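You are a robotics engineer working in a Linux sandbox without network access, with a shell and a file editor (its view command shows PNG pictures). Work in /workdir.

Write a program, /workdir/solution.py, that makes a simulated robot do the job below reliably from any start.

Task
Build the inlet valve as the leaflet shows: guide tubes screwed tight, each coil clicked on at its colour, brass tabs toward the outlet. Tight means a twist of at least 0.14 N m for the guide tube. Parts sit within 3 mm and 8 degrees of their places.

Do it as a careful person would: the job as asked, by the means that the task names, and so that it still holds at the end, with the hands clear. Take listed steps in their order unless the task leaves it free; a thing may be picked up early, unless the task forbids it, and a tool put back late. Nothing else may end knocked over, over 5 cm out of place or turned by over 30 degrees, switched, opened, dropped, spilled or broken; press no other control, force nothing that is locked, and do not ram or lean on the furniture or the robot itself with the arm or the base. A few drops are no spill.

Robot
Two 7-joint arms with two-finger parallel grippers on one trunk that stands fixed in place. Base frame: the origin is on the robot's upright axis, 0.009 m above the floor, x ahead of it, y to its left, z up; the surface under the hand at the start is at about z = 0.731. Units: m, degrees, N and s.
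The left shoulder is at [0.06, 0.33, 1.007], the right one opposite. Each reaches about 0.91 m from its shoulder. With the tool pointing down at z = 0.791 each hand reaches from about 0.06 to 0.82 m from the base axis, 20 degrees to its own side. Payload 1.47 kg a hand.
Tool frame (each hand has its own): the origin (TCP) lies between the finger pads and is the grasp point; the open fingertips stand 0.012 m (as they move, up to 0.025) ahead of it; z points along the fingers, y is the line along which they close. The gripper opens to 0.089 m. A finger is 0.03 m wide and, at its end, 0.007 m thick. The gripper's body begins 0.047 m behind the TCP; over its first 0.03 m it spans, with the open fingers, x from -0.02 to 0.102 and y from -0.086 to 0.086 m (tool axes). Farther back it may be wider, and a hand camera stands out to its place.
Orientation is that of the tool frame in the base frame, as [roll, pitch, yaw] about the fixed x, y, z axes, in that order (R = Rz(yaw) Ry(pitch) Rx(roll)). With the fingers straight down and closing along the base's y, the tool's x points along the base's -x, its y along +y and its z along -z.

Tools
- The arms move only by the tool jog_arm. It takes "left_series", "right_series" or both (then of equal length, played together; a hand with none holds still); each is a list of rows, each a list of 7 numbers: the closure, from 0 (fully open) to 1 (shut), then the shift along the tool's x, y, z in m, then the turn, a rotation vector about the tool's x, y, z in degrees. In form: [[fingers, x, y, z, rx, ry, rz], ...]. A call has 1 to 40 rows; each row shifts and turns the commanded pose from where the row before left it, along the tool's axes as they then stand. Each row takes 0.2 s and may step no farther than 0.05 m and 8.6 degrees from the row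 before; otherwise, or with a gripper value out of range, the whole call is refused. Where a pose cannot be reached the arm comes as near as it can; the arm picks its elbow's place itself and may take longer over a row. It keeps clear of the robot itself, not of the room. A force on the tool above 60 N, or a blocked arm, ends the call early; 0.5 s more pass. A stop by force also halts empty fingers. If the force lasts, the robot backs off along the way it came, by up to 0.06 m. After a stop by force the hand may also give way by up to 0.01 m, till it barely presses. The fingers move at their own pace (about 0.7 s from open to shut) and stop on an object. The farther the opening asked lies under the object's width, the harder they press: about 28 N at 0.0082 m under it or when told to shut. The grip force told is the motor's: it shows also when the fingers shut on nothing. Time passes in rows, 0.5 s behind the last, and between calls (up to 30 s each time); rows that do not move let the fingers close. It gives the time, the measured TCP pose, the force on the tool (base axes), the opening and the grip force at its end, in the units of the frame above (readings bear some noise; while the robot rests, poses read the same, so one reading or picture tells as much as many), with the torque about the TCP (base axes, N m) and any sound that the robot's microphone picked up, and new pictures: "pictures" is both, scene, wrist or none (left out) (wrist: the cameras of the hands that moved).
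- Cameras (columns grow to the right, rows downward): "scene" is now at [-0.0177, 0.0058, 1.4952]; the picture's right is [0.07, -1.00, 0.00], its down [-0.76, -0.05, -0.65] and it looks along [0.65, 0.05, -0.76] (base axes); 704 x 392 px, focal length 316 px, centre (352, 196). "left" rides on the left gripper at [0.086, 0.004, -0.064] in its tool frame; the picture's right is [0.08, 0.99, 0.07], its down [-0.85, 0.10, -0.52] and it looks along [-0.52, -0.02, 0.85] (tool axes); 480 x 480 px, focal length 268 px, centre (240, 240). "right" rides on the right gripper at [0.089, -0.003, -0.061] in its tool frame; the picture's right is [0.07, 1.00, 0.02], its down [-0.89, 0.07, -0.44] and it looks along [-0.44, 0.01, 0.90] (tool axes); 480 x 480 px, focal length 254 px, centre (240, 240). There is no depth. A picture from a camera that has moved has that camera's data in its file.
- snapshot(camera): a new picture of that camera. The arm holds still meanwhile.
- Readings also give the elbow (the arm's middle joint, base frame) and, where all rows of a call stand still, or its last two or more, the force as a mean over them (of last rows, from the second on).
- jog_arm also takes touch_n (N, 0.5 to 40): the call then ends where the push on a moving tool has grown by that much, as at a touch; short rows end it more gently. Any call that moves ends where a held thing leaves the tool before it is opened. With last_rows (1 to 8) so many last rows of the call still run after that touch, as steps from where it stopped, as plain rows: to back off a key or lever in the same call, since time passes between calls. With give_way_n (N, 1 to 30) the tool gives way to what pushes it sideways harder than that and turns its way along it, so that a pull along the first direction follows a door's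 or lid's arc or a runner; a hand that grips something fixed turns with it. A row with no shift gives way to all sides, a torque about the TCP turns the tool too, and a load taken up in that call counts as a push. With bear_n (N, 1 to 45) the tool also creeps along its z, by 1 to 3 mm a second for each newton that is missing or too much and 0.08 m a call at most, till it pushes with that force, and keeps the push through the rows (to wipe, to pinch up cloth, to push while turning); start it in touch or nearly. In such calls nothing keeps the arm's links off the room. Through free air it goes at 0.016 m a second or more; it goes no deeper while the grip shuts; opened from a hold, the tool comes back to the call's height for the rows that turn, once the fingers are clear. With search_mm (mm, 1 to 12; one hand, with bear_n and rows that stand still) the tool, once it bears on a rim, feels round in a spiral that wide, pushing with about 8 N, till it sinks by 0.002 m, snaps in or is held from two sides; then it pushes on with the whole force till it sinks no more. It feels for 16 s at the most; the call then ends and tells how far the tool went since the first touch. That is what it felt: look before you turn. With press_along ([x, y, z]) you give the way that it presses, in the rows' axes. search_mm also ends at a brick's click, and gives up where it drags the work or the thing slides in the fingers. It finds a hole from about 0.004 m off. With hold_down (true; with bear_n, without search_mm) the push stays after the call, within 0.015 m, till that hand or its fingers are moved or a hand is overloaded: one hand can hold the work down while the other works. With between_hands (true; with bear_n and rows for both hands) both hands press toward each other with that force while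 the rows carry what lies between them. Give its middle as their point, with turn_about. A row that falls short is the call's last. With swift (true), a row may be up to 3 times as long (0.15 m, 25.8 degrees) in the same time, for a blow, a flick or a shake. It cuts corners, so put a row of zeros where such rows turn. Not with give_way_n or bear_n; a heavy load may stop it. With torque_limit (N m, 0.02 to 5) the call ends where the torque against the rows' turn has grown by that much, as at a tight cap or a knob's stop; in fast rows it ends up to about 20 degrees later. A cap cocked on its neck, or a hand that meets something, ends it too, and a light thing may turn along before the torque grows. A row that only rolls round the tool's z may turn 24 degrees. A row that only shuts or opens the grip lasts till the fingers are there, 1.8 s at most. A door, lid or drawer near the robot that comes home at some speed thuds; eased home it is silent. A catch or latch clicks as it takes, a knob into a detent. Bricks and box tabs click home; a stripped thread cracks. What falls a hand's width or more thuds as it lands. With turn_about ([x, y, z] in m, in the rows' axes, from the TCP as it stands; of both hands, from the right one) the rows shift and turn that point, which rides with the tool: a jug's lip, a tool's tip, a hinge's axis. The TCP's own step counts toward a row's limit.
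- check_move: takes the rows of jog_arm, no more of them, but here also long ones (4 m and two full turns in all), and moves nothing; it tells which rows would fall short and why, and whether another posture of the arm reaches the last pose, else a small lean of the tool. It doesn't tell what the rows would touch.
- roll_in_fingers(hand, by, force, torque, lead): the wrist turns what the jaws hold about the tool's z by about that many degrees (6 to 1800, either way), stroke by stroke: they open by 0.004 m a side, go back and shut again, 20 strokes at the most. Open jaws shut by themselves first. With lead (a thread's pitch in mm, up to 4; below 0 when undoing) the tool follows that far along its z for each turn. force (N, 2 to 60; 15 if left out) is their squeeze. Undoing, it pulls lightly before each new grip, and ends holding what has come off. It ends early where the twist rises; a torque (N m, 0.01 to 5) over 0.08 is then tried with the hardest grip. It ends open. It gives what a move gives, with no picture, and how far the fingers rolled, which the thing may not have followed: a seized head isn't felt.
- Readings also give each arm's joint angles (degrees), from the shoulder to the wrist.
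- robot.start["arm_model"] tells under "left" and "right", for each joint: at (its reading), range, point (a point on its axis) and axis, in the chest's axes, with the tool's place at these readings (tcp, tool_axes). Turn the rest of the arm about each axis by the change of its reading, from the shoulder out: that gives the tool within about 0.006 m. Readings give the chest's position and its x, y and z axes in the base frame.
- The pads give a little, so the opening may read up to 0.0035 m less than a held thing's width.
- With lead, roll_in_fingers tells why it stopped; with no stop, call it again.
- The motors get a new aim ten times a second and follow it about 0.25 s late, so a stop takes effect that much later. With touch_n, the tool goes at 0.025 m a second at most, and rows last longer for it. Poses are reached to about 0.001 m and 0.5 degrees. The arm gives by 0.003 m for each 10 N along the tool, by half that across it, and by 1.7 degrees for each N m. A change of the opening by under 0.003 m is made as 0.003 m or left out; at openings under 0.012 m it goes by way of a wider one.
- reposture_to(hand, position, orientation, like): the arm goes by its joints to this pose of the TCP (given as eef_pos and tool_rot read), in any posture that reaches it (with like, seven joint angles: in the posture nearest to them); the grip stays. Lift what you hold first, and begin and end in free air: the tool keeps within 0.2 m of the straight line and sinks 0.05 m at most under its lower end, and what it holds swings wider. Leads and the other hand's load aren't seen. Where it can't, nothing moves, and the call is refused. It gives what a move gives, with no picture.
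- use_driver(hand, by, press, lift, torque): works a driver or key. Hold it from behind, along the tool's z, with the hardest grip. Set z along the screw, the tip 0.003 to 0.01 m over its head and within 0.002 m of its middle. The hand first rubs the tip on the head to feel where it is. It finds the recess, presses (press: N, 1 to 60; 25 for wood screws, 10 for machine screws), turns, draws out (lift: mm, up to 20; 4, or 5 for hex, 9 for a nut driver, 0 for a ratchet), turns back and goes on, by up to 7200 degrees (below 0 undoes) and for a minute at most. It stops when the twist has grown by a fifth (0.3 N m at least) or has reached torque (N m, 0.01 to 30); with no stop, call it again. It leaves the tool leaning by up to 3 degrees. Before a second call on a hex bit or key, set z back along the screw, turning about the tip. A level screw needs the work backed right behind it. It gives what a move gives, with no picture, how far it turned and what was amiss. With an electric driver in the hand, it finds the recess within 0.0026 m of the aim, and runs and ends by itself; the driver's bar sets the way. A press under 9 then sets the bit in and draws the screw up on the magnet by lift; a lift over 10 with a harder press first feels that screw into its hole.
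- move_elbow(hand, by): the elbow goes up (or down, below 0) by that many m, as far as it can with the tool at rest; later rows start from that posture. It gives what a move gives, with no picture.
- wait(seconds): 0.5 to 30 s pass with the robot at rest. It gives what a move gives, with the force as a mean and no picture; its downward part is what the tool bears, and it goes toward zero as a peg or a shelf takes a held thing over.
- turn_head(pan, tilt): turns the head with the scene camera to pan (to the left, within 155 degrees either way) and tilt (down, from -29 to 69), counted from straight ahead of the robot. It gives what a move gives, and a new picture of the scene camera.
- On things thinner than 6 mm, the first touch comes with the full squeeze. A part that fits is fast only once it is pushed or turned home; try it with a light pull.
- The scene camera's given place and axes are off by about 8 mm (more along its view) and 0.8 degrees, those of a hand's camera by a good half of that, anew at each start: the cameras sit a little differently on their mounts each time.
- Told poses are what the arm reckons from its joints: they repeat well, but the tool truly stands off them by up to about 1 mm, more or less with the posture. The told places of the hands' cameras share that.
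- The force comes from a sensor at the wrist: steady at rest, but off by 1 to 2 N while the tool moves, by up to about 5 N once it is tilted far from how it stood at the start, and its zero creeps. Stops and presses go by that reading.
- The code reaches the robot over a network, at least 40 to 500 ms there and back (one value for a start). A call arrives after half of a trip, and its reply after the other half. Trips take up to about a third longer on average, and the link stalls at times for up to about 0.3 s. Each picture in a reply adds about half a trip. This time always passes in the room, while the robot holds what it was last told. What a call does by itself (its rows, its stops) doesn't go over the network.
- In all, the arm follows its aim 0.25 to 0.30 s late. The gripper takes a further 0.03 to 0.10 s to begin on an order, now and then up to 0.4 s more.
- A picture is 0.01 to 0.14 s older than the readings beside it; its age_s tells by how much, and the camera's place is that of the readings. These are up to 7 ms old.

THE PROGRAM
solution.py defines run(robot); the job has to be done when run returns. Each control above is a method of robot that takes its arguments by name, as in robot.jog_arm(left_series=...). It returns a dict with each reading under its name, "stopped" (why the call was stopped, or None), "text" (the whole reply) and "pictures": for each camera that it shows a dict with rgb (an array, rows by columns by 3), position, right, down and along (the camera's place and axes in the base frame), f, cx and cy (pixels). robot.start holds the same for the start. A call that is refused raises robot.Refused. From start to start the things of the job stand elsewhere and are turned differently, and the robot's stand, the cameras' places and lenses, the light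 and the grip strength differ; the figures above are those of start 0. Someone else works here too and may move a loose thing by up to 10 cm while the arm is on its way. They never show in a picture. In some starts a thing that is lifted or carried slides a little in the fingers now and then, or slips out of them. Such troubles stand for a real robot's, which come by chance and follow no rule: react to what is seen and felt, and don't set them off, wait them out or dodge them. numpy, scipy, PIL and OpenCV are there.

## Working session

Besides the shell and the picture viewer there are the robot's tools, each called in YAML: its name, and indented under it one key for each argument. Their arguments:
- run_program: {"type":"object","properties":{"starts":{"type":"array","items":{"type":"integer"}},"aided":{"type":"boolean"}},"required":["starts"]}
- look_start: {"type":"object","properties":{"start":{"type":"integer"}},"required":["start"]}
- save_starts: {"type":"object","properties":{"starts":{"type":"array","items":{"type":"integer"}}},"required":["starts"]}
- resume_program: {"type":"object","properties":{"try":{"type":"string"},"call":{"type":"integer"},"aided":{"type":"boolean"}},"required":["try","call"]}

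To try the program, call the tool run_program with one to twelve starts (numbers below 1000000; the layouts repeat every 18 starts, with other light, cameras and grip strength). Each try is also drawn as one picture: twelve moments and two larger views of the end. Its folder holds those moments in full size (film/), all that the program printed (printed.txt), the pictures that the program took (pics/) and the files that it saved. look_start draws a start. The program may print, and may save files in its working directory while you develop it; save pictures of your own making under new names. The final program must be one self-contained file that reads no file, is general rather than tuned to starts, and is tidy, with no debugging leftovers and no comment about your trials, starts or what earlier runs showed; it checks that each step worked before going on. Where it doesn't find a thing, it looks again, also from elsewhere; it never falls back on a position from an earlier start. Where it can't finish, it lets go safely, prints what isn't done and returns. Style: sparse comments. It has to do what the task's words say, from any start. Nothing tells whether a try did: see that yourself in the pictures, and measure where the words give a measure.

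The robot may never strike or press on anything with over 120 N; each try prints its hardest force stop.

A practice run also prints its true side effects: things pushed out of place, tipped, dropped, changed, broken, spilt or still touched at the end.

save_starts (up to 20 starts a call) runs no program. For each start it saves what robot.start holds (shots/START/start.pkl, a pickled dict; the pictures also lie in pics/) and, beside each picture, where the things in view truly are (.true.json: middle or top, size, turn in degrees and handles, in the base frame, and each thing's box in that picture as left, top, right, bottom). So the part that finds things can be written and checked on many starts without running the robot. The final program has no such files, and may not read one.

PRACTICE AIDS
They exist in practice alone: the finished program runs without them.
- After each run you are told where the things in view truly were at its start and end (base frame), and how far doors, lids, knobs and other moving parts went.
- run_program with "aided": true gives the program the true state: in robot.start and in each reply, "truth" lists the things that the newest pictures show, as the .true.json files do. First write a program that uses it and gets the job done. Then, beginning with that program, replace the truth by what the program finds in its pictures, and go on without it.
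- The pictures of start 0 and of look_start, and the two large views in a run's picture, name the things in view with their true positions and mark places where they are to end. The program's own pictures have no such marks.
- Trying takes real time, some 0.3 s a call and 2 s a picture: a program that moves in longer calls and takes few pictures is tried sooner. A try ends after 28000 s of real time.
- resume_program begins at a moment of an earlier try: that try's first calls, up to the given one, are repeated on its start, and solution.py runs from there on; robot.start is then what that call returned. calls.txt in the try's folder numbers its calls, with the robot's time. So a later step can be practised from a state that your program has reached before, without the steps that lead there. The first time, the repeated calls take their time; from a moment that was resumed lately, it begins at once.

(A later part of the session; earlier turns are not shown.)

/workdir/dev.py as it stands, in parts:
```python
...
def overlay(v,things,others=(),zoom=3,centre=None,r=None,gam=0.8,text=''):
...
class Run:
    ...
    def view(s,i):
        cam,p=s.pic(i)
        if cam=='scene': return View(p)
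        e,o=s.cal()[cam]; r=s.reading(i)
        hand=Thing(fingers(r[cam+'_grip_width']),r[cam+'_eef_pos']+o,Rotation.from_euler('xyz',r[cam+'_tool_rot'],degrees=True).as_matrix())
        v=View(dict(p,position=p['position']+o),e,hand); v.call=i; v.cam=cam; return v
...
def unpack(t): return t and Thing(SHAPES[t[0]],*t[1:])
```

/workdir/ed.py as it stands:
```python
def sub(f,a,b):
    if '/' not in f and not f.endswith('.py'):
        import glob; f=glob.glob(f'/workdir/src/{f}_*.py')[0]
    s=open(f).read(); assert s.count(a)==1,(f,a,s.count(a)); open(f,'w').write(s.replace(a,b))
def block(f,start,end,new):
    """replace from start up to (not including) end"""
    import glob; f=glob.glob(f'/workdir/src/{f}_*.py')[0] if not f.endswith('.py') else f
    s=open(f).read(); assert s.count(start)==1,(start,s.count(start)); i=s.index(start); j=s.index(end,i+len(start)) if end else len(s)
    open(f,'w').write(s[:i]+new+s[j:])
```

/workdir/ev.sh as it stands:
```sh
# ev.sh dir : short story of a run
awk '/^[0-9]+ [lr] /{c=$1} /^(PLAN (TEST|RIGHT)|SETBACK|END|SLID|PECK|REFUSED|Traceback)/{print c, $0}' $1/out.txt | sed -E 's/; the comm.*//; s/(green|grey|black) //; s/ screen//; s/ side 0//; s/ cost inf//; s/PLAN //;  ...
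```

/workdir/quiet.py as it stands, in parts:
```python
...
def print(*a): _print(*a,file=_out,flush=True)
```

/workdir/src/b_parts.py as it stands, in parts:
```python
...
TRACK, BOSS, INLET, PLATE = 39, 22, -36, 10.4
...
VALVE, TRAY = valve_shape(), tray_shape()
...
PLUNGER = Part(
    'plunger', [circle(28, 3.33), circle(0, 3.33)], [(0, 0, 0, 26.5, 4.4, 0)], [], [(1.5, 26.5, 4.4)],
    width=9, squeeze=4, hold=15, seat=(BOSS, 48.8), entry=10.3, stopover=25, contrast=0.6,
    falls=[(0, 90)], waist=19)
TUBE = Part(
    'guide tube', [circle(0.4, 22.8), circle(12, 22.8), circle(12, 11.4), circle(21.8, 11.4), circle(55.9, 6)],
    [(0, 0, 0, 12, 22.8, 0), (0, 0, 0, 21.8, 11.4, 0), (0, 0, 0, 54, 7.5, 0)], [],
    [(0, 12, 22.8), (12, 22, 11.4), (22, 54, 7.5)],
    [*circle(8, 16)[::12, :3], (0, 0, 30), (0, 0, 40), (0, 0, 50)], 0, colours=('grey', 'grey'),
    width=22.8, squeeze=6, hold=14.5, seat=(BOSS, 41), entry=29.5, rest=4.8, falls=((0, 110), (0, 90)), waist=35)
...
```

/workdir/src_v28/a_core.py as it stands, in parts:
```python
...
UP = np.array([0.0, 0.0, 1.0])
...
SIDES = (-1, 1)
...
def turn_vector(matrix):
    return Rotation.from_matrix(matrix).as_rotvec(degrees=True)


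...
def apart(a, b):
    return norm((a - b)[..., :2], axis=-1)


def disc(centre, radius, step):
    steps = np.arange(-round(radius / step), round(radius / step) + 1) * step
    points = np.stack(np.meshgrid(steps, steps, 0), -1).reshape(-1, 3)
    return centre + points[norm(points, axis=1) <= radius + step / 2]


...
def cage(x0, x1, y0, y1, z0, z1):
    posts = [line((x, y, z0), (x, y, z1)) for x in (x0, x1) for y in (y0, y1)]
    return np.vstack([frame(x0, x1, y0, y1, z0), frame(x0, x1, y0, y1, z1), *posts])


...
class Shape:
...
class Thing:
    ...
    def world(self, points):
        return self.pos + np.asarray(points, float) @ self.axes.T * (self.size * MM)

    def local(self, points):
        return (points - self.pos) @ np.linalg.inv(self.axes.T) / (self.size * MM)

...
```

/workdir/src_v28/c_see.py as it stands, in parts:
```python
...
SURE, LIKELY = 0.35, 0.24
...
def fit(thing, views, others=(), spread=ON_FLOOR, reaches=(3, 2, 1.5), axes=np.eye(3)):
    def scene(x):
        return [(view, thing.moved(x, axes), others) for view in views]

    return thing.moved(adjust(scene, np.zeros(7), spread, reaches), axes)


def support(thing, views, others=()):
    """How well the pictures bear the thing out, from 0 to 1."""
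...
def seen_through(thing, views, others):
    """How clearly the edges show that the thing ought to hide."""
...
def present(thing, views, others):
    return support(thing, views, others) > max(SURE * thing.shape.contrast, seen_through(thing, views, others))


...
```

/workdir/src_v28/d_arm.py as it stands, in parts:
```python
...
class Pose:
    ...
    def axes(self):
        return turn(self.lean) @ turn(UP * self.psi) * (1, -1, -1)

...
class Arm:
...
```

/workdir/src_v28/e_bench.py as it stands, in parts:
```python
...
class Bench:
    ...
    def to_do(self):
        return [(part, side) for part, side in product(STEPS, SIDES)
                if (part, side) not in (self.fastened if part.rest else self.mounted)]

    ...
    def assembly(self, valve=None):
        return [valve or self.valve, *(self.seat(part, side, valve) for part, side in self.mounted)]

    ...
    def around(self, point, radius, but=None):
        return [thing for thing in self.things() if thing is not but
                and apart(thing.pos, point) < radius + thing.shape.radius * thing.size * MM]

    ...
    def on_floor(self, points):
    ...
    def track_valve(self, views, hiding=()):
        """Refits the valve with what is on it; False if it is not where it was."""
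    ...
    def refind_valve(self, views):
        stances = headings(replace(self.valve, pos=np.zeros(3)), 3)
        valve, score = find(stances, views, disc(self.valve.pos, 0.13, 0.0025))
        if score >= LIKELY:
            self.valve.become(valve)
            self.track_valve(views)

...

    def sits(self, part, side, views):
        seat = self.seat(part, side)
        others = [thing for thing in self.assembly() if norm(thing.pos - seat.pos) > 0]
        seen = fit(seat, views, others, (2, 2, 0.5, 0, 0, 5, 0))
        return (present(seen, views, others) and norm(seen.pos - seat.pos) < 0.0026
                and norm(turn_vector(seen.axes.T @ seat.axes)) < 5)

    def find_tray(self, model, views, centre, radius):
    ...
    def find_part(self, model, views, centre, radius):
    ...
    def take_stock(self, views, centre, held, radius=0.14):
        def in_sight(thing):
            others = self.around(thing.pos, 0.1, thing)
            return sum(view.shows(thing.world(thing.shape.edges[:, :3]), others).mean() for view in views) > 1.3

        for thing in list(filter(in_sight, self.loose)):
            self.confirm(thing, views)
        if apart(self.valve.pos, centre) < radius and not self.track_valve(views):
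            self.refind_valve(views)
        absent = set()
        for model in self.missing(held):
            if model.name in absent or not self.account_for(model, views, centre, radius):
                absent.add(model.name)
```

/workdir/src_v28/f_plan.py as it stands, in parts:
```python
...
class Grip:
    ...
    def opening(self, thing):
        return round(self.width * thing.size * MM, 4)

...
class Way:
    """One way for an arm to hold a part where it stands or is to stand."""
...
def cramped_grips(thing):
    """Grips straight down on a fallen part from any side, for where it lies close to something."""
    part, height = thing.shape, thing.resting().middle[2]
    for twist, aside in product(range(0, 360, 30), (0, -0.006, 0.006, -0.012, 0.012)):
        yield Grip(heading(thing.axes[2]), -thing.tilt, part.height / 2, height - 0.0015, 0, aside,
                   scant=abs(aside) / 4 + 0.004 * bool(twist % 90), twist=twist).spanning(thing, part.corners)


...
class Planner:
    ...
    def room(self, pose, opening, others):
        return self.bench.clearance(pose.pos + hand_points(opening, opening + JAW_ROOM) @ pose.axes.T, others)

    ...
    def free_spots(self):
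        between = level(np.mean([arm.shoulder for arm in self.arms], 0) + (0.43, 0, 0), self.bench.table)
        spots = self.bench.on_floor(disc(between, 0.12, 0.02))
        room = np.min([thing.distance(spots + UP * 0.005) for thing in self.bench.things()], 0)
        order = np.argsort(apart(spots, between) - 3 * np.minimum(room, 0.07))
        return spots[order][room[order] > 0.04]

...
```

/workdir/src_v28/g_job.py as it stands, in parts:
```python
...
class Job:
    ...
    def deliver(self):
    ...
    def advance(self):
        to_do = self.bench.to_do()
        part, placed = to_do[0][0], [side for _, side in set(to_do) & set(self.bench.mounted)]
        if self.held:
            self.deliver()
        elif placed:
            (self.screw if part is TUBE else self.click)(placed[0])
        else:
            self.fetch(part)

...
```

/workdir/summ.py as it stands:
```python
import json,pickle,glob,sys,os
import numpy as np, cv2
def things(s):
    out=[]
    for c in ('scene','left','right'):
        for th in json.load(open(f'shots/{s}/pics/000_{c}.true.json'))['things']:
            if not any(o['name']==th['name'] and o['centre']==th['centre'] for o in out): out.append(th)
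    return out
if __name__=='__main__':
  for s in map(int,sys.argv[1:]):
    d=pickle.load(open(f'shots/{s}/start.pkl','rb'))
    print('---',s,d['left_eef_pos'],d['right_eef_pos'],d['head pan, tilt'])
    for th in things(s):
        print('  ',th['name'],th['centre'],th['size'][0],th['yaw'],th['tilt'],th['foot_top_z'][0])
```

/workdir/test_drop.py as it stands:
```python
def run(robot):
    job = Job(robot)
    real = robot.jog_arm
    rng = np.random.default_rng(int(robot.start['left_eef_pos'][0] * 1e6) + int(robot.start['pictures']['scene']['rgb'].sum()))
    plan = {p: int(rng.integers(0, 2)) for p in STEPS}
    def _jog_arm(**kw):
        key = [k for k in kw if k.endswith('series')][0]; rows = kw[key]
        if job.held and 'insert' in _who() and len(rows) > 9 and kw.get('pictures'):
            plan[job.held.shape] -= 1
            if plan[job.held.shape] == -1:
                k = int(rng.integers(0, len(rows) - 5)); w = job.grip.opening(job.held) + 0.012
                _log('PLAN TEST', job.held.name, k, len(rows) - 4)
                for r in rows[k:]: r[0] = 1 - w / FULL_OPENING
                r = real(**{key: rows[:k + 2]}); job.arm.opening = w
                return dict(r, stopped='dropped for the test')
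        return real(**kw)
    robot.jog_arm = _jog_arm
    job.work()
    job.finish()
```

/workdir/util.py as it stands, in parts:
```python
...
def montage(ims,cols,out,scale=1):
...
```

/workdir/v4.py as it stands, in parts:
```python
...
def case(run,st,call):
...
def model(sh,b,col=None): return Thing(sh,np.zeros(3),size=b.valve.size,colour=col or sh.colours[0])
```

```bash
cd /workdir && cat > p8.py <<'E'
from ed import *
sub('e',"""    def sits(self, part, side, views):
        seat = self.seat(part, side)
        others = [thing for thing in self.assembly() if norm(thing.pos - seat.pos) > 0]
        seen = fit(seat, views, others, (2, 2, 0.5, 0, 0, 5, 0))
        return (present(seen, views, others) and norm(seen.pos - seat.pos) < 0.0026
                and norm(turn_vector(seen.axes.T @ seat.axes)) < 5)
""","""    def seat_and_rest(self, part, side):
        seat = self.seat(part, side)
        return seat, [thing for thing in self.assembly() if norm(thing.pos - seat.pos) > 0]

    def sits(self, part, side, views):
        seat, others = self.seat_and_rest(part, side)
        seen = fit(seat, views, others, (2, 2, 0.5, 0, 0, 5, 0))
        return (present(seen, views, others) and norm(seen.pos - seat.pos) < 0.0026
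                and norm(turn_vector(seen.axes.T @ seat.axes)) < 5)

    def knocked_out(self, part, side, views):
        seat, others = self.seat_and_rest(part, side)
        return support(seat, views, others) < LIKELY and seen_through(seat, views, others) > 2 * LIKELY
""")
sub('e',"""        if apart(self.valve.pos, centre) < radius and not self.track_valve(views):
            self.refind_valve(views)
""","""        if apart(self.valve.pos, centre) < radius:
            if not self.track_valve(views):
                self.refind_valve(views)
            self.mounted = [step for step in self.mounted if not self.knocked_out(*step, views)]
""")
sub('g',"""        part, placed = to_do[0][0], [side for _, side in set(to_do) & set(self.bench.mounted)]
        if self.held:
            self.deliver()
        elif placed:
            (self.screw if part is TUBE else self.click)(placed[0])
        else:
""","""        placed = [step for step in to_do if step in self.bench.mounted]
        part, side = (placed or to_do)[0]
        if self.held:
            self.deliver()
        elif placed:
            (self.screw if part is TUBE else self.click)(side)
        else:
""")
sub('f',"""        spots = self.bench.on_floor(disc(between, 0.12, 0.02))
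""","""        spots = self.bench.on_floor(disc(between, 0.12, 0.02))
""")
E
python p8.py; rm -f pics/a.png; timeout 500 python v5.py | cut -c1-220; cat t2.py
```

```text
128 253 guide tube 0.53 [-0.47  0.3   0.53] 110 109 12.9 | fil 0.00 plu 0.35 coi 0.00 coi 0.00 dia 0.47 
    grey guide tube Grip(spin=179.96912699214823, tilt=np.float64(-109.83761793580936), hold=np.float64(27.95), bite=np.float64(0.013263913438988868), width=np.float64(52.0982441313342), aside=0, across=np.float64(-0.006
131 53 filter screen 0.62 [-0.2  -0.19  0.97] 0 0 6.9 | plu 0.28 gui 0.19 coi 0.00 coi 0.00 dia 0.00 
    green filter screen Grip(spin=0, tilt=0, hold=12.5, bite=np.float64(-0.0), width=4, aside=0, across=0, scant=0.0, twist=0) 0s
132 74 filter screen 0.35 [-1.15 -0.95 -1.14] 22 28 4.7 | plu 0.24 gui 0.15 coi 0.00 coi 0.00 dia 0.19 
    plunger Grip(spin=0, tilt=-12, hold=15, bite=np.float64(-0.003400904986720354), width=9, aside=0.011, across=0, scant=0.01, twist=0) 4s
137 186 guide tube 0.3 [ -4.49 -40.84   3.41] 87 96 14.7 | fil 0.00 plu 0.39 coi 0.00 coi 0.00 dia 0.28 
    grey guide tube Grip(spin=-179.99951291133593, tilt=np.float64(-86.69313739086556), hold=35, bite=np.float64(0.007339396231875135), width=np.float64(14.932506315103218), aside=-0.013, across=np.float64(-2.57472530573
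126 182 plunger 0.37 [-0.12  0.23 -0.43] 90 90 6.8 | fil 0.00 gui 0.28 coi 0.00 coi 0.00 dia 0.24 
    plunger Grip(spin=179.99999728485415, tilt=np.float64(-77.69463131335966), hold=19, bite=np.float64(0.0), width=np.float64(8.579365719994932), aside=np.float64(-0.002768598296187686), across=np.float64(0.0), scant=0.
from dev import *
import summ
class R: pass
SH={'filter screen':FILTER,'diaphragm':DIAPHRAGM,'plunger':PLUNGER,'guide tube':TUBE,'red coil':COIL,'blue coil':COIL,'white parts tray':TRAY,'beige parts tray':TRAY}
def world(s):
    T=[]
    for k in (s,s+18,s+36,s+54,s+72,s+90):
        if os.path.exists(f'shots/{k}'):
            for t in summ.things(k):
                if not any(o['name']==t['name'] and apart(np.array(o['centre']),np.array(t['centre']))<0.02 for o in T): T.append(t)
    V=[t for t in T if 'body' in t['name']][0]; z=V['size'][0]/0.17
    b=Bench(Thing(VALVE,level(V['centre'],V['foot_top_z'][0]),turn(UP*V['yaw']),z)); b.hot_side=-1
    for t in T:
        if t['name'] in SH:
            sh=SH[t['name']]; th=Thing(sh,level(t['centre'],b.table+(0.004 if sh is not TRAY else 0)),turn(UP*t['yaw']),z,t['name'].split()[0] if sh is COIL else getattr(sh,'colours',[''])[0])
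            if sh is COIL: th.pos=th.world((0,-7.5,0))
            b.loose.append(th)
    r=R(); r.start=pickle.load(open(f'shots/{s}/start.pkl','rb'))
    return b,Planner(b,[Arm(r,'left'),Arm(r,'right')])
if __name__=='__main__':
  rng=np.random.default_rng(int(sys.argv[1])); shake=int(sys.argv[1])>0
  for s in range(18):
    b,p=world(s); out=[]; t0=time.time()
    for part in STEPS:
        for t in [t for t in b.loose if t.shape is part and shake]:
            for _ in range(200):
                q=b.on_floor(t.pos+turn(UP*rng.uniform(0,360))@(rng.uniform(.03,.1),0,0)); n=replace(t,pos=q)
                if np.ptp(b.on_floor(n.world(part.corners))[:,2])<1e-4 and abs(q[2]-t.pos[2])<0.002 and all(o.distance(n.world(part.corners)+UP*0.001).min()>0.002 for o in b.things() if o is not t): t.pos=q; break
        for _ in range(8):
            th=[t for t in b.loose if t.shape is part]
            if not th: break
            try: m=p.seating(part,{t:p.ways(t,top_grips(part)) for t in th})
            except Setback as e: out.append(f'FAIL {part.name} {[(t.pos*1000).round()[:2] for t in th]}'); break
            out.append(f"{'CLEAR' if m.thing.shape is not part else ''}{m.thing.shape.name[0]}{m.take.arm.name[0].upper()}{'*' if not m.side else ''}{m.take.grip.tilt or ''}{'^' if m.take.grip.scant else ''}"+(f'({m.cost:.0f})' if m.cost>12 else ''))
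            b.loose.remove(m.thing)
            if m.side: b.mounted.append((part,m.side))
            else: b.loose.append(m.target)
        else: out.append('LOOP')
    print(s,' '.join(out),round(time.time()-t0),flush=True)
```

```bash
cd /workdir && timeout 570 python t2.py 0 | cut -c1-150; cat src/*.py test_drop.py wrap.py > solution.py; python -c "import solution"
```

```text
0 fR fL dL dR pL pR gR gL cR6 cL* cR 13
1 fL fR dR dL6 pL pR gL gR cR* cL cL*(12) cR 12
2 fL fR dR dL pL pR gR gL cR cL 8
3 fR fL dR dL* dR pR pL12(12) gR gL* gR cR cL* cR 12
4 fR fL dR dL6 pR pL6 gR gL6 cR12(13) cL* cR 8
5 fL fR dR dL pR pL gR gL cR cL* cL 12
6 fL fR dL dL^ pL pL gL gR6 cL cR6 8
7 fL fR dR dL6 pR pL6 gR gL6 cR cR12 10
8 fR fL dL dR pL pR gL gR cL cR 9
9 fL dL dR12 pL gL gR12 cL cR* cL 9
10 fR fL dR dL pR pL gL gR cR cL 12
11 fR fL dL dR^ pR pL gR gL cR cL6 12
12 fR fL dR dL pR pL gL gR cR cL 14
13 fR fL dR dL6 pR pL6 gR gL6 cL6 cR*-12(23) cR 7
14 fR fL-6(16) dL dR pL pR gR gL cL cR 12
15 fL fR* fL dL dL pR24(19) gL gR* gL cL cR* cL 8
16 fL fR* fL dL dL^ pL pL6 gL gL18(16) cL cR*12(19) cL 8
17 fL fR dR dL pL pR gR gL cR cL 8
```

run_program:
  starts: [126,128,129,131,132,137,134,139]
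  aided: true

```text
start 126: the program ran to its end; ended at 849 s after 202 calls; force stops 0; side effects: none; picture: runs/029_start126/film.png
truly, at the start (base frame, m): inlet valve body middle [0.606, 0.064, 0.755], turned -100.0 degrees; diaphragm middle [0.627, 0.433, 0.745], turned -179.0 degrees; plunger middle [0.582, 0.373, 0.749], turned 21.0 degrees; filter screen middle [0.615, 0.307, 0.747], turned 84.0 degrees; diaphragm middle [0.592, -0.145, 0.745], turned -34.0 degrees; plunger middle [0.563, -0.2, 0.749], turned 34.0 degrees; filter screen middle [0.577, -0.257, 0.747], turned 93.0 degrees; guide tube middle [0.69, 0.415, 0.764], turned -147.0 degrees; red coil middle [0.69, -0.238, 0.75], turned -148.0 degrees; guide tube middle [0.642, -0.132, 0.764], turned 168.0 degrees; blue coil middle [0.707, 0.323, 0.75], turned 119.0 degrees; beige parts tray middle [0.637, -0.182, 0.738], turned -79.0 degrees; white parts tray middle [0.648, 0.382, 0.738], turned -90.0 degrees
truly, at the end (base frame, m): inlet valve body middle [0.606, 0.064, 0.755], turned -100.0 degrees; diaphragm middle [0.635, 0.1, 0.782], turned 132.0 degrees; plunger middle [0.582, 0.373, 0.749], turned 21.0 degrees; filter screen middle [0.563, 0.03, 0.769], turned -100.0 degrees; diaphragm middle [0.621, 0.019, 0.782], turned -15.0 degrees; plunger middle [0.554, -0.184, 0.739], turned 18.0 degrees; filter screen middle [0.576, 0.111, 0.769], turned 80.0 degrees; guide tube middle [0.69, 0.415, 0.764], turned -147.0 degrees; red coil middle [0.69, -0.238, 0.75], turned -148.0 degrees; guide tube middle [0.642, -0.132, 0.764], turned 168.0 degrees; blue coil middle [0.707, 0.323, 0.75], turned 119.0 degrees; white parts tray middle [0.648, 0.382, 0.738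], turned -90.0 degrees; beige parts tray middle [0.637, -0.182, 0.738], turned -79.0 degrees
Giving up: the work does not get on.
Not done: the plunger on the HOT side.
Not done: the plunger on the COLD side.
Not done: the guide tube on the HOT side.
Not done: the guide tube on the COLD side.
Not done: the coil on the HOT side.
Not done: the coil on the COLD side.

start 128: the program ran to its end; ended at 1745 s after 438 calls; force stops 0; side effects: none; picture: runs/029_start128/film.png
truly, at the start (base frame, m): inlet valve body middle [0.611, -0.004, 0.762], turned -75.0 degrees; diaphragm middle [0.527, 0.355, 0.753], turned 122.0 degrees; plunger middle [0.525, 0.284, 0.757], turned 107.0 degrees; filter screen middle [0.51, 0.247, 0.755], turned -26.0 degrees; diaphragm middle [0.539, -0.204, 0.753], turned 64.0 degrees; plunger middle [0.531, -0.264, 0.757], turned -15.0 degrees; filter screen middle [0.541, -0.304, 0.755], turned -47.0 degrees; guide tube middle [0.623, 0.331, 0.77], turned 33.0 degrees; red coil middle [0.626, -0.283, 0.758], turned -146.0 degrees; guide tube middle [0.597, -0.211, 0.77], turned -78.0 degrees; blue coil middle [0.61, 0.241, 0.758], turned -12.0 degrees; white parts tray middle [0.582, 0.297, 0.747], turned -94.0 degrees; beige parts tray middle [0.576, -0.249, 0.747], turned -96.0 degrees
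truly, at the end (base frame, m): inlet valve body middle [0.611, -0.004, 0.762], turned -76.0 degrees; filter screen middle [0.57, 0.023, 0.775], turned 104.0 degrees; filter screen middle [0.588, -0.046, 0.775], turned 104.0 degrees; guide tube middle [0.639, -0.034, 0.804], turned -67.0 degrees; red coil middle [0.628, 0.038, 0.813], turned -75.0 degrees; guide tube middle [0.622, 0.036, 0.804], turned -166.0 degrees; blue coil middle [0.646, -0.032, 0.813], turned -76.0 degrees; white parts tray middle [0.582, 0.297, 0.747], turned -94.0 degrees; beige parts tray middle [0.576, -0.249, 0.747], turned -96.0 degrees

start 129: the program ran to its end; ended at 1482 s after 433 calls; force stops 0; side effects: none; picture: runs/029_start129/film.png
truly, at the start (base frame, m): inlet valve body middle [0.682, -0.1, 0.764], turned -96.0 degrees; diaphragm middle [0.668, 0.244, 0.754], turned 121.0 degrees; plunger middle [0.638, 0.202, 0.759], turned -70.0 degrees; filter screen middle [0.658, 0.127, 0.757], turned 153.0 degrees; diaphragm middle [0.623, -0.329, 0.754], turned -64.0 degrees; plunger middle [0.646, -0.419, 0.759], turned 28.0 degrees; filter screen middle [0.666, -0.46, 0.757], turned 172.0 degrees; guide tube middle [0.73, 0.253, 0.773], turned 79.0 degrees; red coil middle [0.737, -0.398, 0.76], turned -51.0 degrees; guide tube middle [0.667, -0.287, 0.773], turned 56.0 degrees; blue coil middle [0.746, 0.171, 0.76], turned -157.0 degrees
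truly, at the end (base frame, m): inlet valve body middle [0.682, -0.101, 0.764], turned -96.0 degrees; guide tube middle [0.708, -0.065, 0.81], turned 109.0 degrees; red coil middle [0.716, -0.065, 0.819], turned -96.0 degrees; guide tube middle [0.7, -0.142, 0.81], turned 140.0 degrees; blue coil middle [0.707, -0.143, 0.819], turned -96.0 degrees; beige parts tray middle [0.679, -0.368, 0.748], turned -49.0 degrees; white parts tray middle [0.704, 0.202, 0.748], turned -97.0 degrees

start 131: the program ran to its end; ended at 1432 s after 396 calls; force stops 0; side effects: none; picture: runs/029_start131/film.png
truly, at the start (base frame, m): inlet valve body middle [0.636, 0.025, 0.758], turned -107.0 degrees; diaphragm middle [0.603, 0.295, 0.748], turned 166.0 degrees; plunger middle [0.581, 0.272, 0.752], turned -164.0 degrees; filter screen middle [0.578, 0.21, 0.75], turned -25.0 degrees; diaphragm middle [0.587, -0.186, 0.748], turned -33.0 degrees; plunger middle [0.58, -0.234, 0.752], turned -50.0 degrees; filter screen middle [0.604, -0.299, 0.75], turned 91.0 degrees; guide tube middle [0.677, 0.283, 0.767], turned 118.0 degrees; red coil middle [0.675, 0.195, 0.753], turned 62.0 degrees; guide tube middle [0.663, -0.173, 0.767], turned -121.0 degrees; blue coil middle [0.658, -0.299, 0.753], turned 29.0 degrees; beige parts tray middle [0.63, -0.25, 0.741], turned -86.0 degrees; white parts tray middle [0.64, 0.255, 0.741], turned -87.0 degrees
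truly, at the end (base frame, m): inlet valve body middle [0.636, 0.026, 0.758], turned -107.0 degrees; filter screen middle [0.589, -0.001, 0.772], turned -107.0 degrees; filter screen middle [0.613, 0.076, 0.772], turned 73.0 degrees; guide tube middle [0.67, 0.058, 0.804], turned -162.0 degrees; red coil middle [0.677, 0.055, 0.814], turned -108.0 degrees; guide tube middle [0.646, -0.018, 0.804], turned 54.0 degrees; blue coil middle [0.653, -0.021, 0.814], turned -108.0 degrees; beige parts tray middle [0.63, -0.25, 0.741], turned -86.0 degrees; white parts tray middle [0.64, 0.254, 0.741], turned -86.0 degrees

start 132: the program ran to its end; ended at 1137 s after 267 calls; force stops 0; side effects: none; picture: runs/029_start132/film.png
truly, at the start (base frame, m): inlet valve body middle [0.628, 0.124, 0.757], turned -81.0 degrees; diaphragm middle [0.574, 0.463, 0.747], turned 2.0 degrees; plunger middle [0.549, 0.396, 0.751], turned 68.0 degrees; filter screen middle [0.552, 0.351, 0.749], turned 80.0 degrees; diaphragm middle [0.62, -0.096, 0.747], turned -174.0 degrees; plunger middle [0.555, -0.156, 0.751], turned -174.0 degrees; filter screen middle [0.528, -0.23, 0.749], turned 96.0 degrees; guide tube middle [0.672, 0.451, 0.765], turned 98.0 degrees; red coil middle [0.63, 0.34, 0.752], turned -172.0 degrees; guide tube middle [0.671, -0.183, 0.765], turned 163.0 degrees; blue coil middle [0.624, -0.258, 0.752], turned -1.0 degrees; beige parts tray middle [0.618, -0.186, 0.74], turned -122.0 degrees; white parts tray middle [0.619, 0.399, 0.74], turned -100.0 degrees
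truly, at the end (base frame, m): inlet valve body middle [0.628, 0.123, 0.757], turned -81.0 degrees; diaphragm middle [0.657, 0.088, 0.783], turned -74.0 degrees; plunger middle [0.657, 0.088, 0.796], turned 31.0 degrees; filter screen middle [0.599, 0.079, 0.77], turned -81.0 degrees; diaphragm middle [0.644, 0.165, 0.783], turned -149.0 degrees; plunger middle [0.64, 0.03, 0.743], turned -169.0 degrees; filter screen middle [0.587, 0.156, 0.77], turned 99.0 degrees; guide tube middle [0.672, 0.451, 0.765], turned 98.0 degrees; red coil middle [0.63, 0.339, 0.752], turned -172.0 degrees; guide tube middle [0.671, -0.183, 0.765], turned 163.0 degrees; blue coil middle [0.624, -0.258, 0.752], turned -1.0 degrees; white parts tray middle [0.619, 0.399, 0.74], turned -100.0 degrees; beige parts tray middle [0.618, -0.186, 0.74], turned -122.0 degrees
Giving up: no way to get at the plunger.
Not done: the plunger on the HOT side.
Not done: the guide tube on the HOT side.
Not done: the guide tube on the COLD side.
Not done: the coil on the HOT side.
Not done: the coil on the COLD side.

start 137: the program ran to its end; ended at 1385 s after 299 calls; force stops 0; side effects: none; picture: runs/029_start137/film.png
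truly, at the start (base frame, m): inlet valve body middle [0.623, -0.053, 0.772], turned -98.0 degrees; diaphragm middle [0.652, 0.261, 0.762], turned 44.0 degrees; plunger middle [0.622, 0.177, 0.766], turned -103.0 degrees; filter screen middle [0.612, 0.139, 0.764], turned -12.0 degrees; diaphragm middle [0.63, -0.279, 0.762], turned 4.0 degrees; plunger middle [0.64, -0.346, 0.766], turned 113.0 degrees; filter screen middle [0.602, -0.397, 0.764], turned 16.0 degrees; guide tube middle [0.706, 0.222, 0.78], turned 124.0 degrees; red coil middle [0.702, -0.409, 0.767], turned 41.0 degrees; guide tube middle [0.7, -0.309, 0.78], turned -33.0 degrees; blue coil middle [0.709, 0.101, 0.767], turned -156.0 degrees; beige parts tray middle [0.66, -0.359, 0.756], turned -99.0 degrees
truly, at the end (base frame, m): inlet valve body middle [0.623, -0.053, 0.772], turned -98.0 degrees; plunger middle [0.649, -0.02, 0.809], turned -12.0 degrees; filter screen middle [0.584, -0.085, 0.785], turned -98.0 degrees; diaphragm middle [0.638, -0.093, 0.796], turned -135.0 degrees; plunger middle [0.638, -0.093, 0.809], turned 134.0 degrees; filter screen middle [0.594, -0.011, 0.785], turned 82.0 degrees; guide tube middle [0.706, 0.222, 0.78], turned 124.0 degrees; red coil middle [0.702, -0.409, 0.767], turned 41.0 degrees; guide tube middle [0.627, -0.134, 0.768], turned 50.0 degrees; blue coil middle [0.709, 0.101, 0.767], turned -156.0 degrees; beige parts tray middle [0.66, -0.359, 0.756], turned -99.0 degrees; white parts tray middle [0.683, 0.179, 0.756], turned -99.0 degrees
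Giving up: the work does not get on.
Not done: the guide tube on the HOT side.
Not done: the guide tube on the COLD side.
Not done: the coil on the HOT side.
Not done: the coil on the COLD side.

start 134: the simulator could not run this start; take another

start 139: the program ran to its end; ended at 1256 s after 384 calls; force stops 0; side effects: none; picture: runs/029_start139/film.png
truly, at the start (base frame, m): inlet valve body middle [0.69, -0.008, 0.755], turned -102.0 degrees; diaphragm middle [0.613, 0.307, 0.745], turned -16.0 degrees; plunger middle [0.603, 0.26, 0.75], turned 46.0 degrees; filter screen middle [0.57, 0.17, 0.748], turned -15.0 degrees; diaphragm middle [0.646, -0.284, 0.745], turned -169.0 degrees; plunger middle [0.675, -0.279, 0.75], turned -49.0 degrees; filter screen middle [0.712, -0.36, 0.748], turned -50.0 degrees; guide tube middle [0.705, 0.277, 0.763], turned -174.0 degrees; red coil middle [0.672, 0.203, 0.75], turned -165.0 degrees; guide tube middle [0.715, -0.235, 0.763], turned -156.0 degrees; blue coil middle [0.782, -0.276, 0.75], turned 37.0 degrees; beige parts tray middle [0.714, -0.28, 0.739], turned -55.0 degrees; white parts tray middle [0.648, 0.229, 0.739], turned -100.0 degrees
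truly, at the end (base frame, m): inlet valve body middle [0.69, -0.008, 0.755], turned -102.0 degrees; filter screen middle [0.665, 0.035, 0.767], turned -103.0 degrees; filter screen middle [0.65, -0.036, 0.767], turned -102.0 degrees; guide tube middle [0.718, 0.023, 0.797], turned -25.0 degrees; red coil middle [0.725, 0.022, 0.806], turned -103.0 degrees; guide tube middle [0.702, -0.048, 0.797], turned 111.0 degrees; blue coil middle [0.709, -0.05, 0.806], turned -103.0 degrees; white parts tray middle [0.648, 0.229, 0.739], turned -100.0 degrees; beige parts tray middle [0.714, -0.28, 0.739], turned -55.0 degrees
```

```bash
cd /workdir && for s in 126 132 137; do echo == $s; bash ev.sh runs/029_start$s 120 | head -16; done
```

```text
== 126
34 ! the filter is not where it was
55 TEST filter 25 27
60 RIGHT CLEAR filter left tilt 6 scant 0 cost 34.2 lean 16@-26 > 6@10 ptilt 22>0
71 ! the filter is not where it was
104 TEST diaphragm 5 12
125 TEST plunger 0 8
133 ! no way to get at the plunger
140 ! no way to get at the plunger
147 ! no way to get at the plunger
154 ! no way to get at the plunger
161 ! no way to get at the plunger
168 ! no way to get at the plunger
175 ! no way to get at the plunger
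182 ! no way to get at the plunger
189 ! no way to get at the plunger
196 ! no way to get at the plunger
== 132
50 TEST filter 3 12
58 RIGHT filter left tilt 102 scant 0 lean 12@5 > 12@-80 ptilt 90>90
79 RIGHT filter right tilt -35 scant 0 lean 55@25 > 35@0 ptilt 90>0
114 TEST diaphragm 7 13
122 ! no way to get at the diaphragm
129 RIGHT diaphragm left tilt -108 scant 7 lean 0@-84 > 0@-121 ptilt 108>108
147 RIGHT diaphragm right tilt -55 scant 3 lean 55@10 > 35@0 ptilt 110>20
155 SLID diaphragm 4.0
176 PECK diaphragm [0.1 -0.2 16.5]
201 TEST plunger 6 9
221 ! no way to get at the plunger
225 ! no way to get at the plunger
229 ! no way to get at the plunger
233 ! no way to get at the plunger
237 ! no way to get at the plunger
241 ! no way to get at the plunger
== 137
37 TEST filter 10 13
45 RIGHT filter right tilt 90 scant 0 lean 0@49 > 0@79 ptilt 90>90
61 RIGHT filter left tilt -35 scant 0 lean 55@-26 > 35@0 ptilt 90>0
105 TEST diaphragm 4 7
158 TEST plunger 5 8
166 RIGHT plunger right tilt -77 scant 5 lean 12@-9 > 12@0 ptilt 89>89
183 RIGHT plunger right tilt -36 scant 5 lean 55@-2 > 35@38 ptilt 91>1
217 TEST guide tube 5 9
226 ! no way to get at the guide tube
233 ! the guide tube is not where it was
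240 ! no way to get at the guide tube
247 ! the guide tube is not where it was
257 ! the guide tube is not where it was
264 ! the guide tube is not where it was
271 ! the guide tube is not where it was
278 ! no way to get at the guide tube
```

```bash
cd /workdir && cat > v7.py <<'E'
from dev import *
ims=[]
for st,call,name in ((126,133,'plunger'),(132,221,'plunger'),(137,226,'guide tube')):
    r=Run(29,st)
    E=[(w,unpack(t),q,V) for k,w,t,q,V in r.events if t and t[0]==name and V[-1][0]<=call and V[-1][0]>=call-4 and k=='find' and 'refind' in w]
    w,t,q,V=max(E,key=lambda e:e[2]); print(st,w,q,t.middle,t.tilt,t.axes[:,2],[(x['centre'],x['tilt']) for x in r.calls[V[-1][0]][2]['truth'] if name in x['name']])
    for v in V: ims.append(overlay(r.view(v[0]),[t],zoom=3,centre=t.middle,r=70))
montage(ims,3,'pics/a.png')
E
rm -f pics/a.png; python v7.py | cut -c1-250
```

```text
126 fetch.refind_part.find_part.find_askew 0.3348946508577457 [ 0.56 -0.19  0.74] 66.37488205084611 [ 0.33 -0.85  0.4 ] [([0.582, 0.373, 0.749], 0), ([0.554, -0.184, 0.739], 90)]Traceback (most recent call last):
  File "/workdir/v7.py", line 6, in <module>
    w,t,q,V=max(E,key=lambda e:e[2]); print(st,w,q,t.middle,t.tilt,t.axes[:,2],[(x['centre'],x['tilt']) for x in r.calls[V[-1][0]][2]['truth'] if name in x['name']])
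            ~~~^^^^^^^^^^^^^^^^^^^^^
ValueError: max() iterable argument is empty
```

View /workdir/pics/a.png

```text
The path /workdir/pics/a.png does not exist. Please provide a valid path.
```

```bash
cd /workdir && sed -i "s/ and 'refind' in w//" v7.py && rm -f pics/a.png; python v7.py | cut -c1-250; grep -n -E "FIND|SETBACK" runs/029_start126/out.txt | sed -n '/plunger/p' | sed -n 5,16p | cut -c1-170; grep -E "FIND|SETBACK" runs/029_start132/out.txt | tail -8 | cut -c1-170
```

```text
126 recover.scan.take_stock.account_for.find_part.find_askew 0.35311358337067683 [ 0.55 -0.19  0.74] 81.39863408980624 [ 0.37 -0.91  0.15] [([0.582, 0.373, 0.749], 0), ([0.554, -0.184, 0.739], 90)]
87:    FIND recover.scan.take_stock.account_for.find_part plunger 0.16 [568.4 405.7 738.4] tilt 91 s 1.033 dT [-5.8 20.5 -10.8] 2.8s
318:    FIND recover.scan.take_stock.account_for.find_part plunger 0.20 [560.2 -197.7 734.0] tilt 0 s 1.033 dT [6.2 -13.7 9.5] Ttilt 90 0.5s
319:    FIND recover.scan.take_stock.account_for.find_part plunger 0.35 [548.3 -171.3 738.8] tilt 89 s 1.033 dT [0.1 -0.6 0.0] Ttilt 90 3.3s
320:    FIND recover.scan.take_stock.account_for.find_part.find_askew plunger 0.26 [558.6 -196.4 734.4] tilt 20 s 1.033 dT [3.8 -7.5 9.0] Ttilt 90 0.3s
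321:    FIND recover.scan.take_stock.account_for.find_part.find_askew plunger 0.35 [548.9 -171.8 735.2] tilt 81 s 1.033 dT [0.3 -1.0 -1.6] Ttilt 90 3.7s
327:    FIND fetch.refind_part.find_part plunger 0.23 [550.5 -176.6 734.0] tilt 0 s 1.033 dT [-3.5 7.4 9.5] Ttilt 90 0.2s
328:    FIND fetch.refind_part.find_part plunger 0.28 [549.0 -170.6 738.5] tilt 90 s 1.033 dT [-0.7 -0.4 -0.5] Ttilt 90 0.6s
329:    FIND fetch.refind_part.find_part.find_askew plunger 0.26 [550.6 -170.8 736.8] tilt 29 s 1.033 dT [0.7 7.4 10.4] Ttilt 90 0.2s
330:    FIND fetch.refind_part.find_part.find_askew plunger 0.33 [552.8 -172.9 729.4] tilt 66 s 1.033 dT [3.7 -1.3 -3.8] Ttilt 90 4.3s
331:SETBACK fetch.righting.clearing no way to get at the plunger
349:    FIND fetch.refind_part.find_part plunger 0.21 [551.8 -181.8 734.0] tilt 0 s 1.033 dT [-2.2 2.2 9.5] Ttilt 90 0.1s
350:    FIND fetch.refind_part.find_part plunger 0.31 [558.2 -198.1 738.5] tilt 90 s 1.033 dT [-0.3 -0.3 -0.5] Ttilt 90 0.4s
SETBACK fetch.seating.clearing no way to get at the plunger
SETBACK fetch.seating.clearing no way to get at the plunger
SETBACK fetch.seating.clearing no way to get at the plunger
SETBACK fetch.seating.clearing no way to get at the plunger
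SETBACK fetch.seating.clearing no way to get at the plunger
SETBACK fetch.seating.clearing no way to get at the plunger
SETBACK fetch.seating.clearing no way to get at the plunger
SETBACK fetch.seating.clearing no way to get at the plungerTraceback (most recent call last):
  File "/workdir/v7.py", line 6, in <module>
    w,t,q,V=max(E,key=lambda e:e[2]); print(st,w,q,t.middle,t.tilt,t.axes[:,2],[(x['centre'],x['tilt']) for x in r.calls[V[-1][0]][2]['truth'] if name in x['name']])
            ~~~^^^^^^^^^^^^^^^^^^^^^
ValueError: max() iterable argument is empty
```

View /workdir/pics/a.png

```text
The path /workdir/pics/a.png does not exist. Please provide a valid path.
```

```bash
cd /workdir && sed -i "s/V\[-1\]\[0\]>=call-4/V[-1][0]>=call-(4 if st!=132 else 30)/" v7.py && rm -f pics/a.png; python v7.py | cut -c1-250;  grep -E "FIND.*plunger" runs/029_start132/out.txt | tail -5 | cut -c1-170; grep -E "FIND.*guide|SETBACK" runs/029_start137/out.txt | sed -n 6,32p | sed 's/recover.scan.take_stock.//' | cut -c1-150
```

```text
126 recover.scan.take_stock.account_for.find_part.find_askew 0.35311358337067683 [ 0.55 -0.19  0.74] 81.39863408980624 [ 0.37 -0.91  0.15] [([0.582, 0.373, 0.749], 0), ([0.554, -0.184, 0.739], 90)]
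132 fetch.search.scan.take_stock.account_for.find_part.find_askew 0.4561763691309308 [0.64 0.19 0.75] 19.11215511818375 [0.14 0.3  0.94] [([0.64, 0.03, 0.743], 60)]
137 recover.scan.take_stock.account_for.find_part.find_askew 0.510132072423968 [ 0.63 -0.13  0.77] 96.67342152666288 [-0.52  0.85 -0.12] [([0.706, 0.222, 0.78], 0), ([0.627, -0.134, 0.768], 96)]
    FIND recover.scan.take_stock.account_for.find_askew plunger 0.36 [654.4 87.6 783.5] tilt 15 s 0.997 dT [17.9 56.5 54.0] Ttilt 60 0.3s
    FIND fetch.search.scan.take_stock.account_for.find_part plunger 0.29 [641.6 187.6 743.3] tilt 0 s 0.997 dT [1.6 157.6 14.3] Ttilt 60 0.4s
    FIND fetch.search.scan.take_stock.account_for.find_part plunger 0.27 [694.5 162.2 747.7] tilt 90 s 0.997 dT [40.6 132.0 4.8] Ttilt 60 3.4s
    FIND fetch.search.scan.take_stock.account_for.find_part.find_askew plunger 0.46 [636.1 181.2 734.6] tilt 19 s 0.997 dT [-1.9 155.4 4.8] Ttilt 60 0.4s
    FIND fetch.search.scan.take_stock.account_for.find_part.find_askew plunger 0.24 [666.6 164.4 743.9] tilt 90 s 0.997 dT [40.5 134.1 0.9] Ttilt 60 3.9s
SETBACK deliver.insert.go dropped for the test
SETBACK deliver.insert.go dropped for the test
SETBACK deliver.insert.go dropped for the test
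SETBACK deliver.insert.go dropped for the test
    FIND account_for.find_part grey guide tube 0.14 [623.7 -132.1 759.5] tilt 0 s 0.954 dT [-3.3 1.9 18.1] Ttilt 96 0.7s
    FIND account_for.find_part grey guide tube 0.28 [640.7 -155.4 783.7] tilt 110 s 0.954 dT [0.4 -0.2 6.4] Ttilt 96 6.9s
    FIND account_for.find_part.find_askew grey guide tube 0.51 [641.1 -157.2 771.4] tilt 97 s 0.954 dT [0.3 -0.7 0.3] Ttilt 96 6.2s
    FIND fetch.refind_part.find_part grey guide tube 0.15 [617.1 -130.8 759.5] tilt 0 s 0.954 dT [-9.9 3.2 18.1] Ttilt 96 0.4s
    FIND fetch.refind_part.find_part grey guide tube 0.28 [638.4 -155.6 784.2] tilt 112 s 0.954 dT [-0.9 -0.1 6.4] Ttilt 96 1.4s
    FIND fetch.refind_part.find_part.find_askew grey guide tube 0.18 [622.2 -133.9 772.1] tilt 22 s 0.954 dT [-10.5 8.3 28.9] Ttilt 96 0.7s
    FIND fetch.refind_part.find_part.find_askew grey guide tube 0.46 [641.3 -156.9 770.6] tilt 96 s 0.954 dT [0.1 -0.5 -0.1] Ttilt 96 5.6s
SETBACK fetch.righting.clearing no way to get at the grey guide tube
    FIND fetch.refind_part.find_part grey guide tube 0.15 [631.0 -116.1 759.5] tilt 0 s 0.954 dT [4.0 17.9 18.1] Ttilt 96 0.3s
    FIND fetch.refind_part.find_part grey guide tube 0.28 [635.0 -147.0 770.6] tilt 85 s 0.954 dT [21.7 -35.7 5.0] Ttilt 96 1.0s
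    FIND fetch.refind_part.find_part.find_askew grey guide tube 0.18 [629.0 -114.5 764.6] tilt 24 s 0.954 dT [12.2 15.6 20.9] Ttilt 96 0.7s
    FIND fetch.refind_part.find_part.find_askew grey guide tube 0.29 [635.0 -147.2 769.9] tilt 84 s 0.954 dT [21.8 -35.8 4.7] Ttilt 96 6.6s
SETBACK fetch.refind_part the grey guide tube is not where it was
    FIND account_for.find_part grey guide tube 0.14 [613.2 -130.5 759.4] tilt 0 s 0.954 dT [-13.8 3.5 18.1] Ttilt 96 0.6s
    FIND account_for.find_part grey guide tube 0.25 [638.7 -156.2 783.5] tilt 110 s 0.954 dT [-0.6 -0.3 6.6] Ttilt 96 6.0s
    FIND account_for.find_part.find_askew grey guide tube 0.44 [641.0 -156.8 771.5] tilt 96 s 0.954 dT [0.1 -0.2 0.7] Ttilt 96 6.3s
    FIND fetch.refind_part.find_part grey guide tube 0.16 [617.2 -130.9 759.4] tilt 0 s 0.954 dT [-9.8 3.1 18.1] Ttilt 96 0.5s
    FIND fetch.refind_part.find_part grey guide tube 0.30 [639.5 -155.3 784.4] tilt 112 s 0.954 dT [-0.3 -0.0 6.6] Ttilt 96 1.6s
    FIND fetch.refind_part.find_part.find_askew grey guide tube 0.16 [623.0 -133.7 771.9] tilt 23 s 0.954 dT [-10.7 8.0 28.5] Ttilt 96 0.7s
    FIND fetch.refind_part.find_part.find_askew grey guide tube 0.48 [641.1 -157.2 771.5] tilt 96 s 0.954 dT [0.2 -0.6 0.5] Ttilt 96 6.3s
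SETBACK fetch.righting.clearing no way to get at the grey guide tube
    FIND fetch.refind_part.find_part grey guide tube 0.15 [617.4 -130.9 759.5] tilt 0 s 0.954 dT [-9.6 3.1 18.1] Ttilt 96 0.5s
    FIND fetch.refind_part.find_part grey guide tube 0.30 [634.8 -146.7 770.5] tilt 85 s 0.954 dT [21.4 -35.6 4.7] Ttilt 96 1.4s
```

View /workdir/pics/a.png

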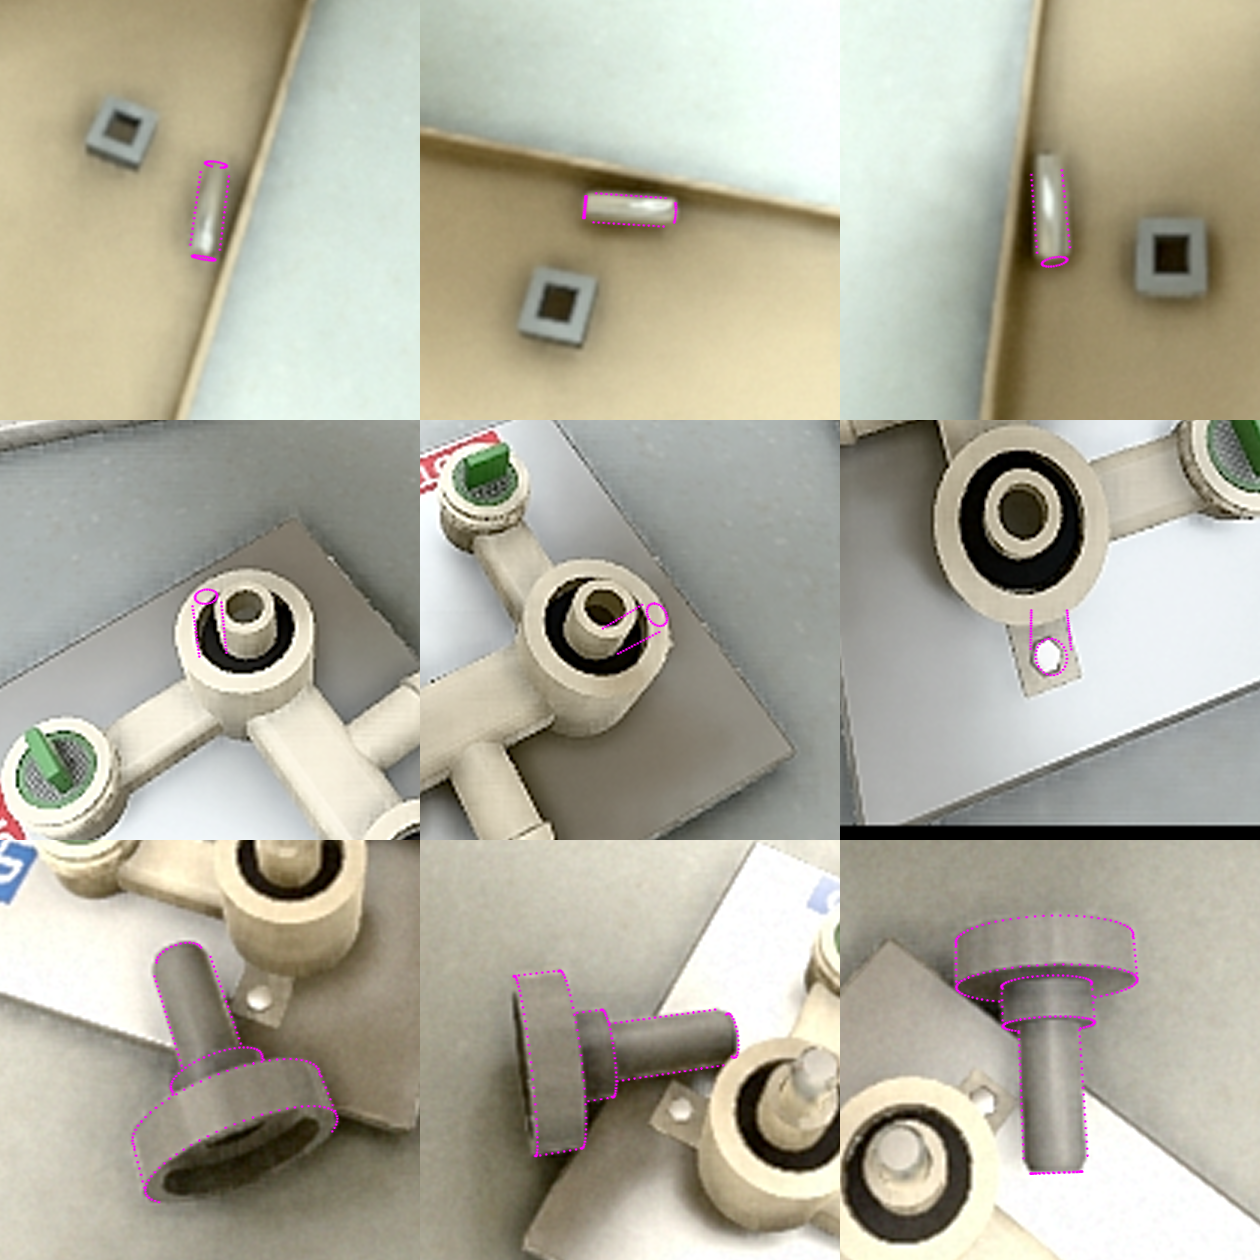

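```bash
cd /workdir && cat > v8.py <<'E'
from v4 import *
class RR: pass
def setup(run,st,call,sh):
    r,b,T,vs,c=case(run,st,call)
    t,q=b.find_part(model(sh,b),vs,c,0.14); b.loose.append(t)
    x=min([x for x in T if sh.name in x['name']],key=lambda x:norm(t.middle-x['centre']))
    print(st,call,round(q,2),(t.middle-x['centre'])*1000,round(t.tilt),x['tilt'],[o.name for o in b.loose])
    rr=RR(); rr.start=r.calls[0][2]; return r,b,vs,t,Planner(b,[Arm(rr,'left'),Arm(rr,'right')])
if __name__=='__main__':
  r,b,vs,t,p=setup(29,126,129,PLUNGER)
  tray=min([o for o in b.loose if o.shape is TRAY],key=lambda o:apart(o.pos,t.pos)); print(tray.local(t.pos),tray.local(t.world(UP*28)))
  for g in cramped_grips(t):
    if abs(g.aside)>0.01 and g.twist<180:
        pose=Way(p.arms[1],g).pose(t); print(g.twist,g.aside,round(g.width,1),round(p.room(pose,g.opening(t),b.around(t.pos,.3,t))*1000,1),end=' | ')
  r,b,T,vs,c=case(29,132,221)
  ims=[overlay(v,[replace(b.valve,shape=Shape('x',[cage(s*56,s*69,16,28,PLATE,PLATE+3) for s in SIDES]))],zoom=4,centre=b.valve.world((s*62,22,12)),r=40) for s in SIDES for v in vs]; montage(ims,3,'pics/a.png')
E
rm -f pics/a.png; python v8.py | cut -c1-450
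```

```text
126 129 0.26 [105.28 -45.05   9.46] 0 90 ['tray', 'red coil', 'grey guide tube', 'tray', 'blue coil', 'grey guide tube', 'green filter screen', 'plunger', 'plunger']
[48.77 12.87  3.8 ] [48.77 12.87 31.8 ]
0 -0.012 8.6 1.3 | 0 0.012 8.6 -13.6 | 30 -0.012 8.7 -0.7 | 30 0.012 8.7 -13.2 | 60 -0.012 8.8 -5.2 | 60 0.012 8.8 -12.6 | 90 -0.012 8.8 -10.3 | 90 0.012 8.8 -10.3 | 120 -0.012 8.8 -12.6 | 120 0.012 8.8 -7.9 | 150 -0.012 8.7 -12.6 | 150 0.012 8.7 1.5 | 
```

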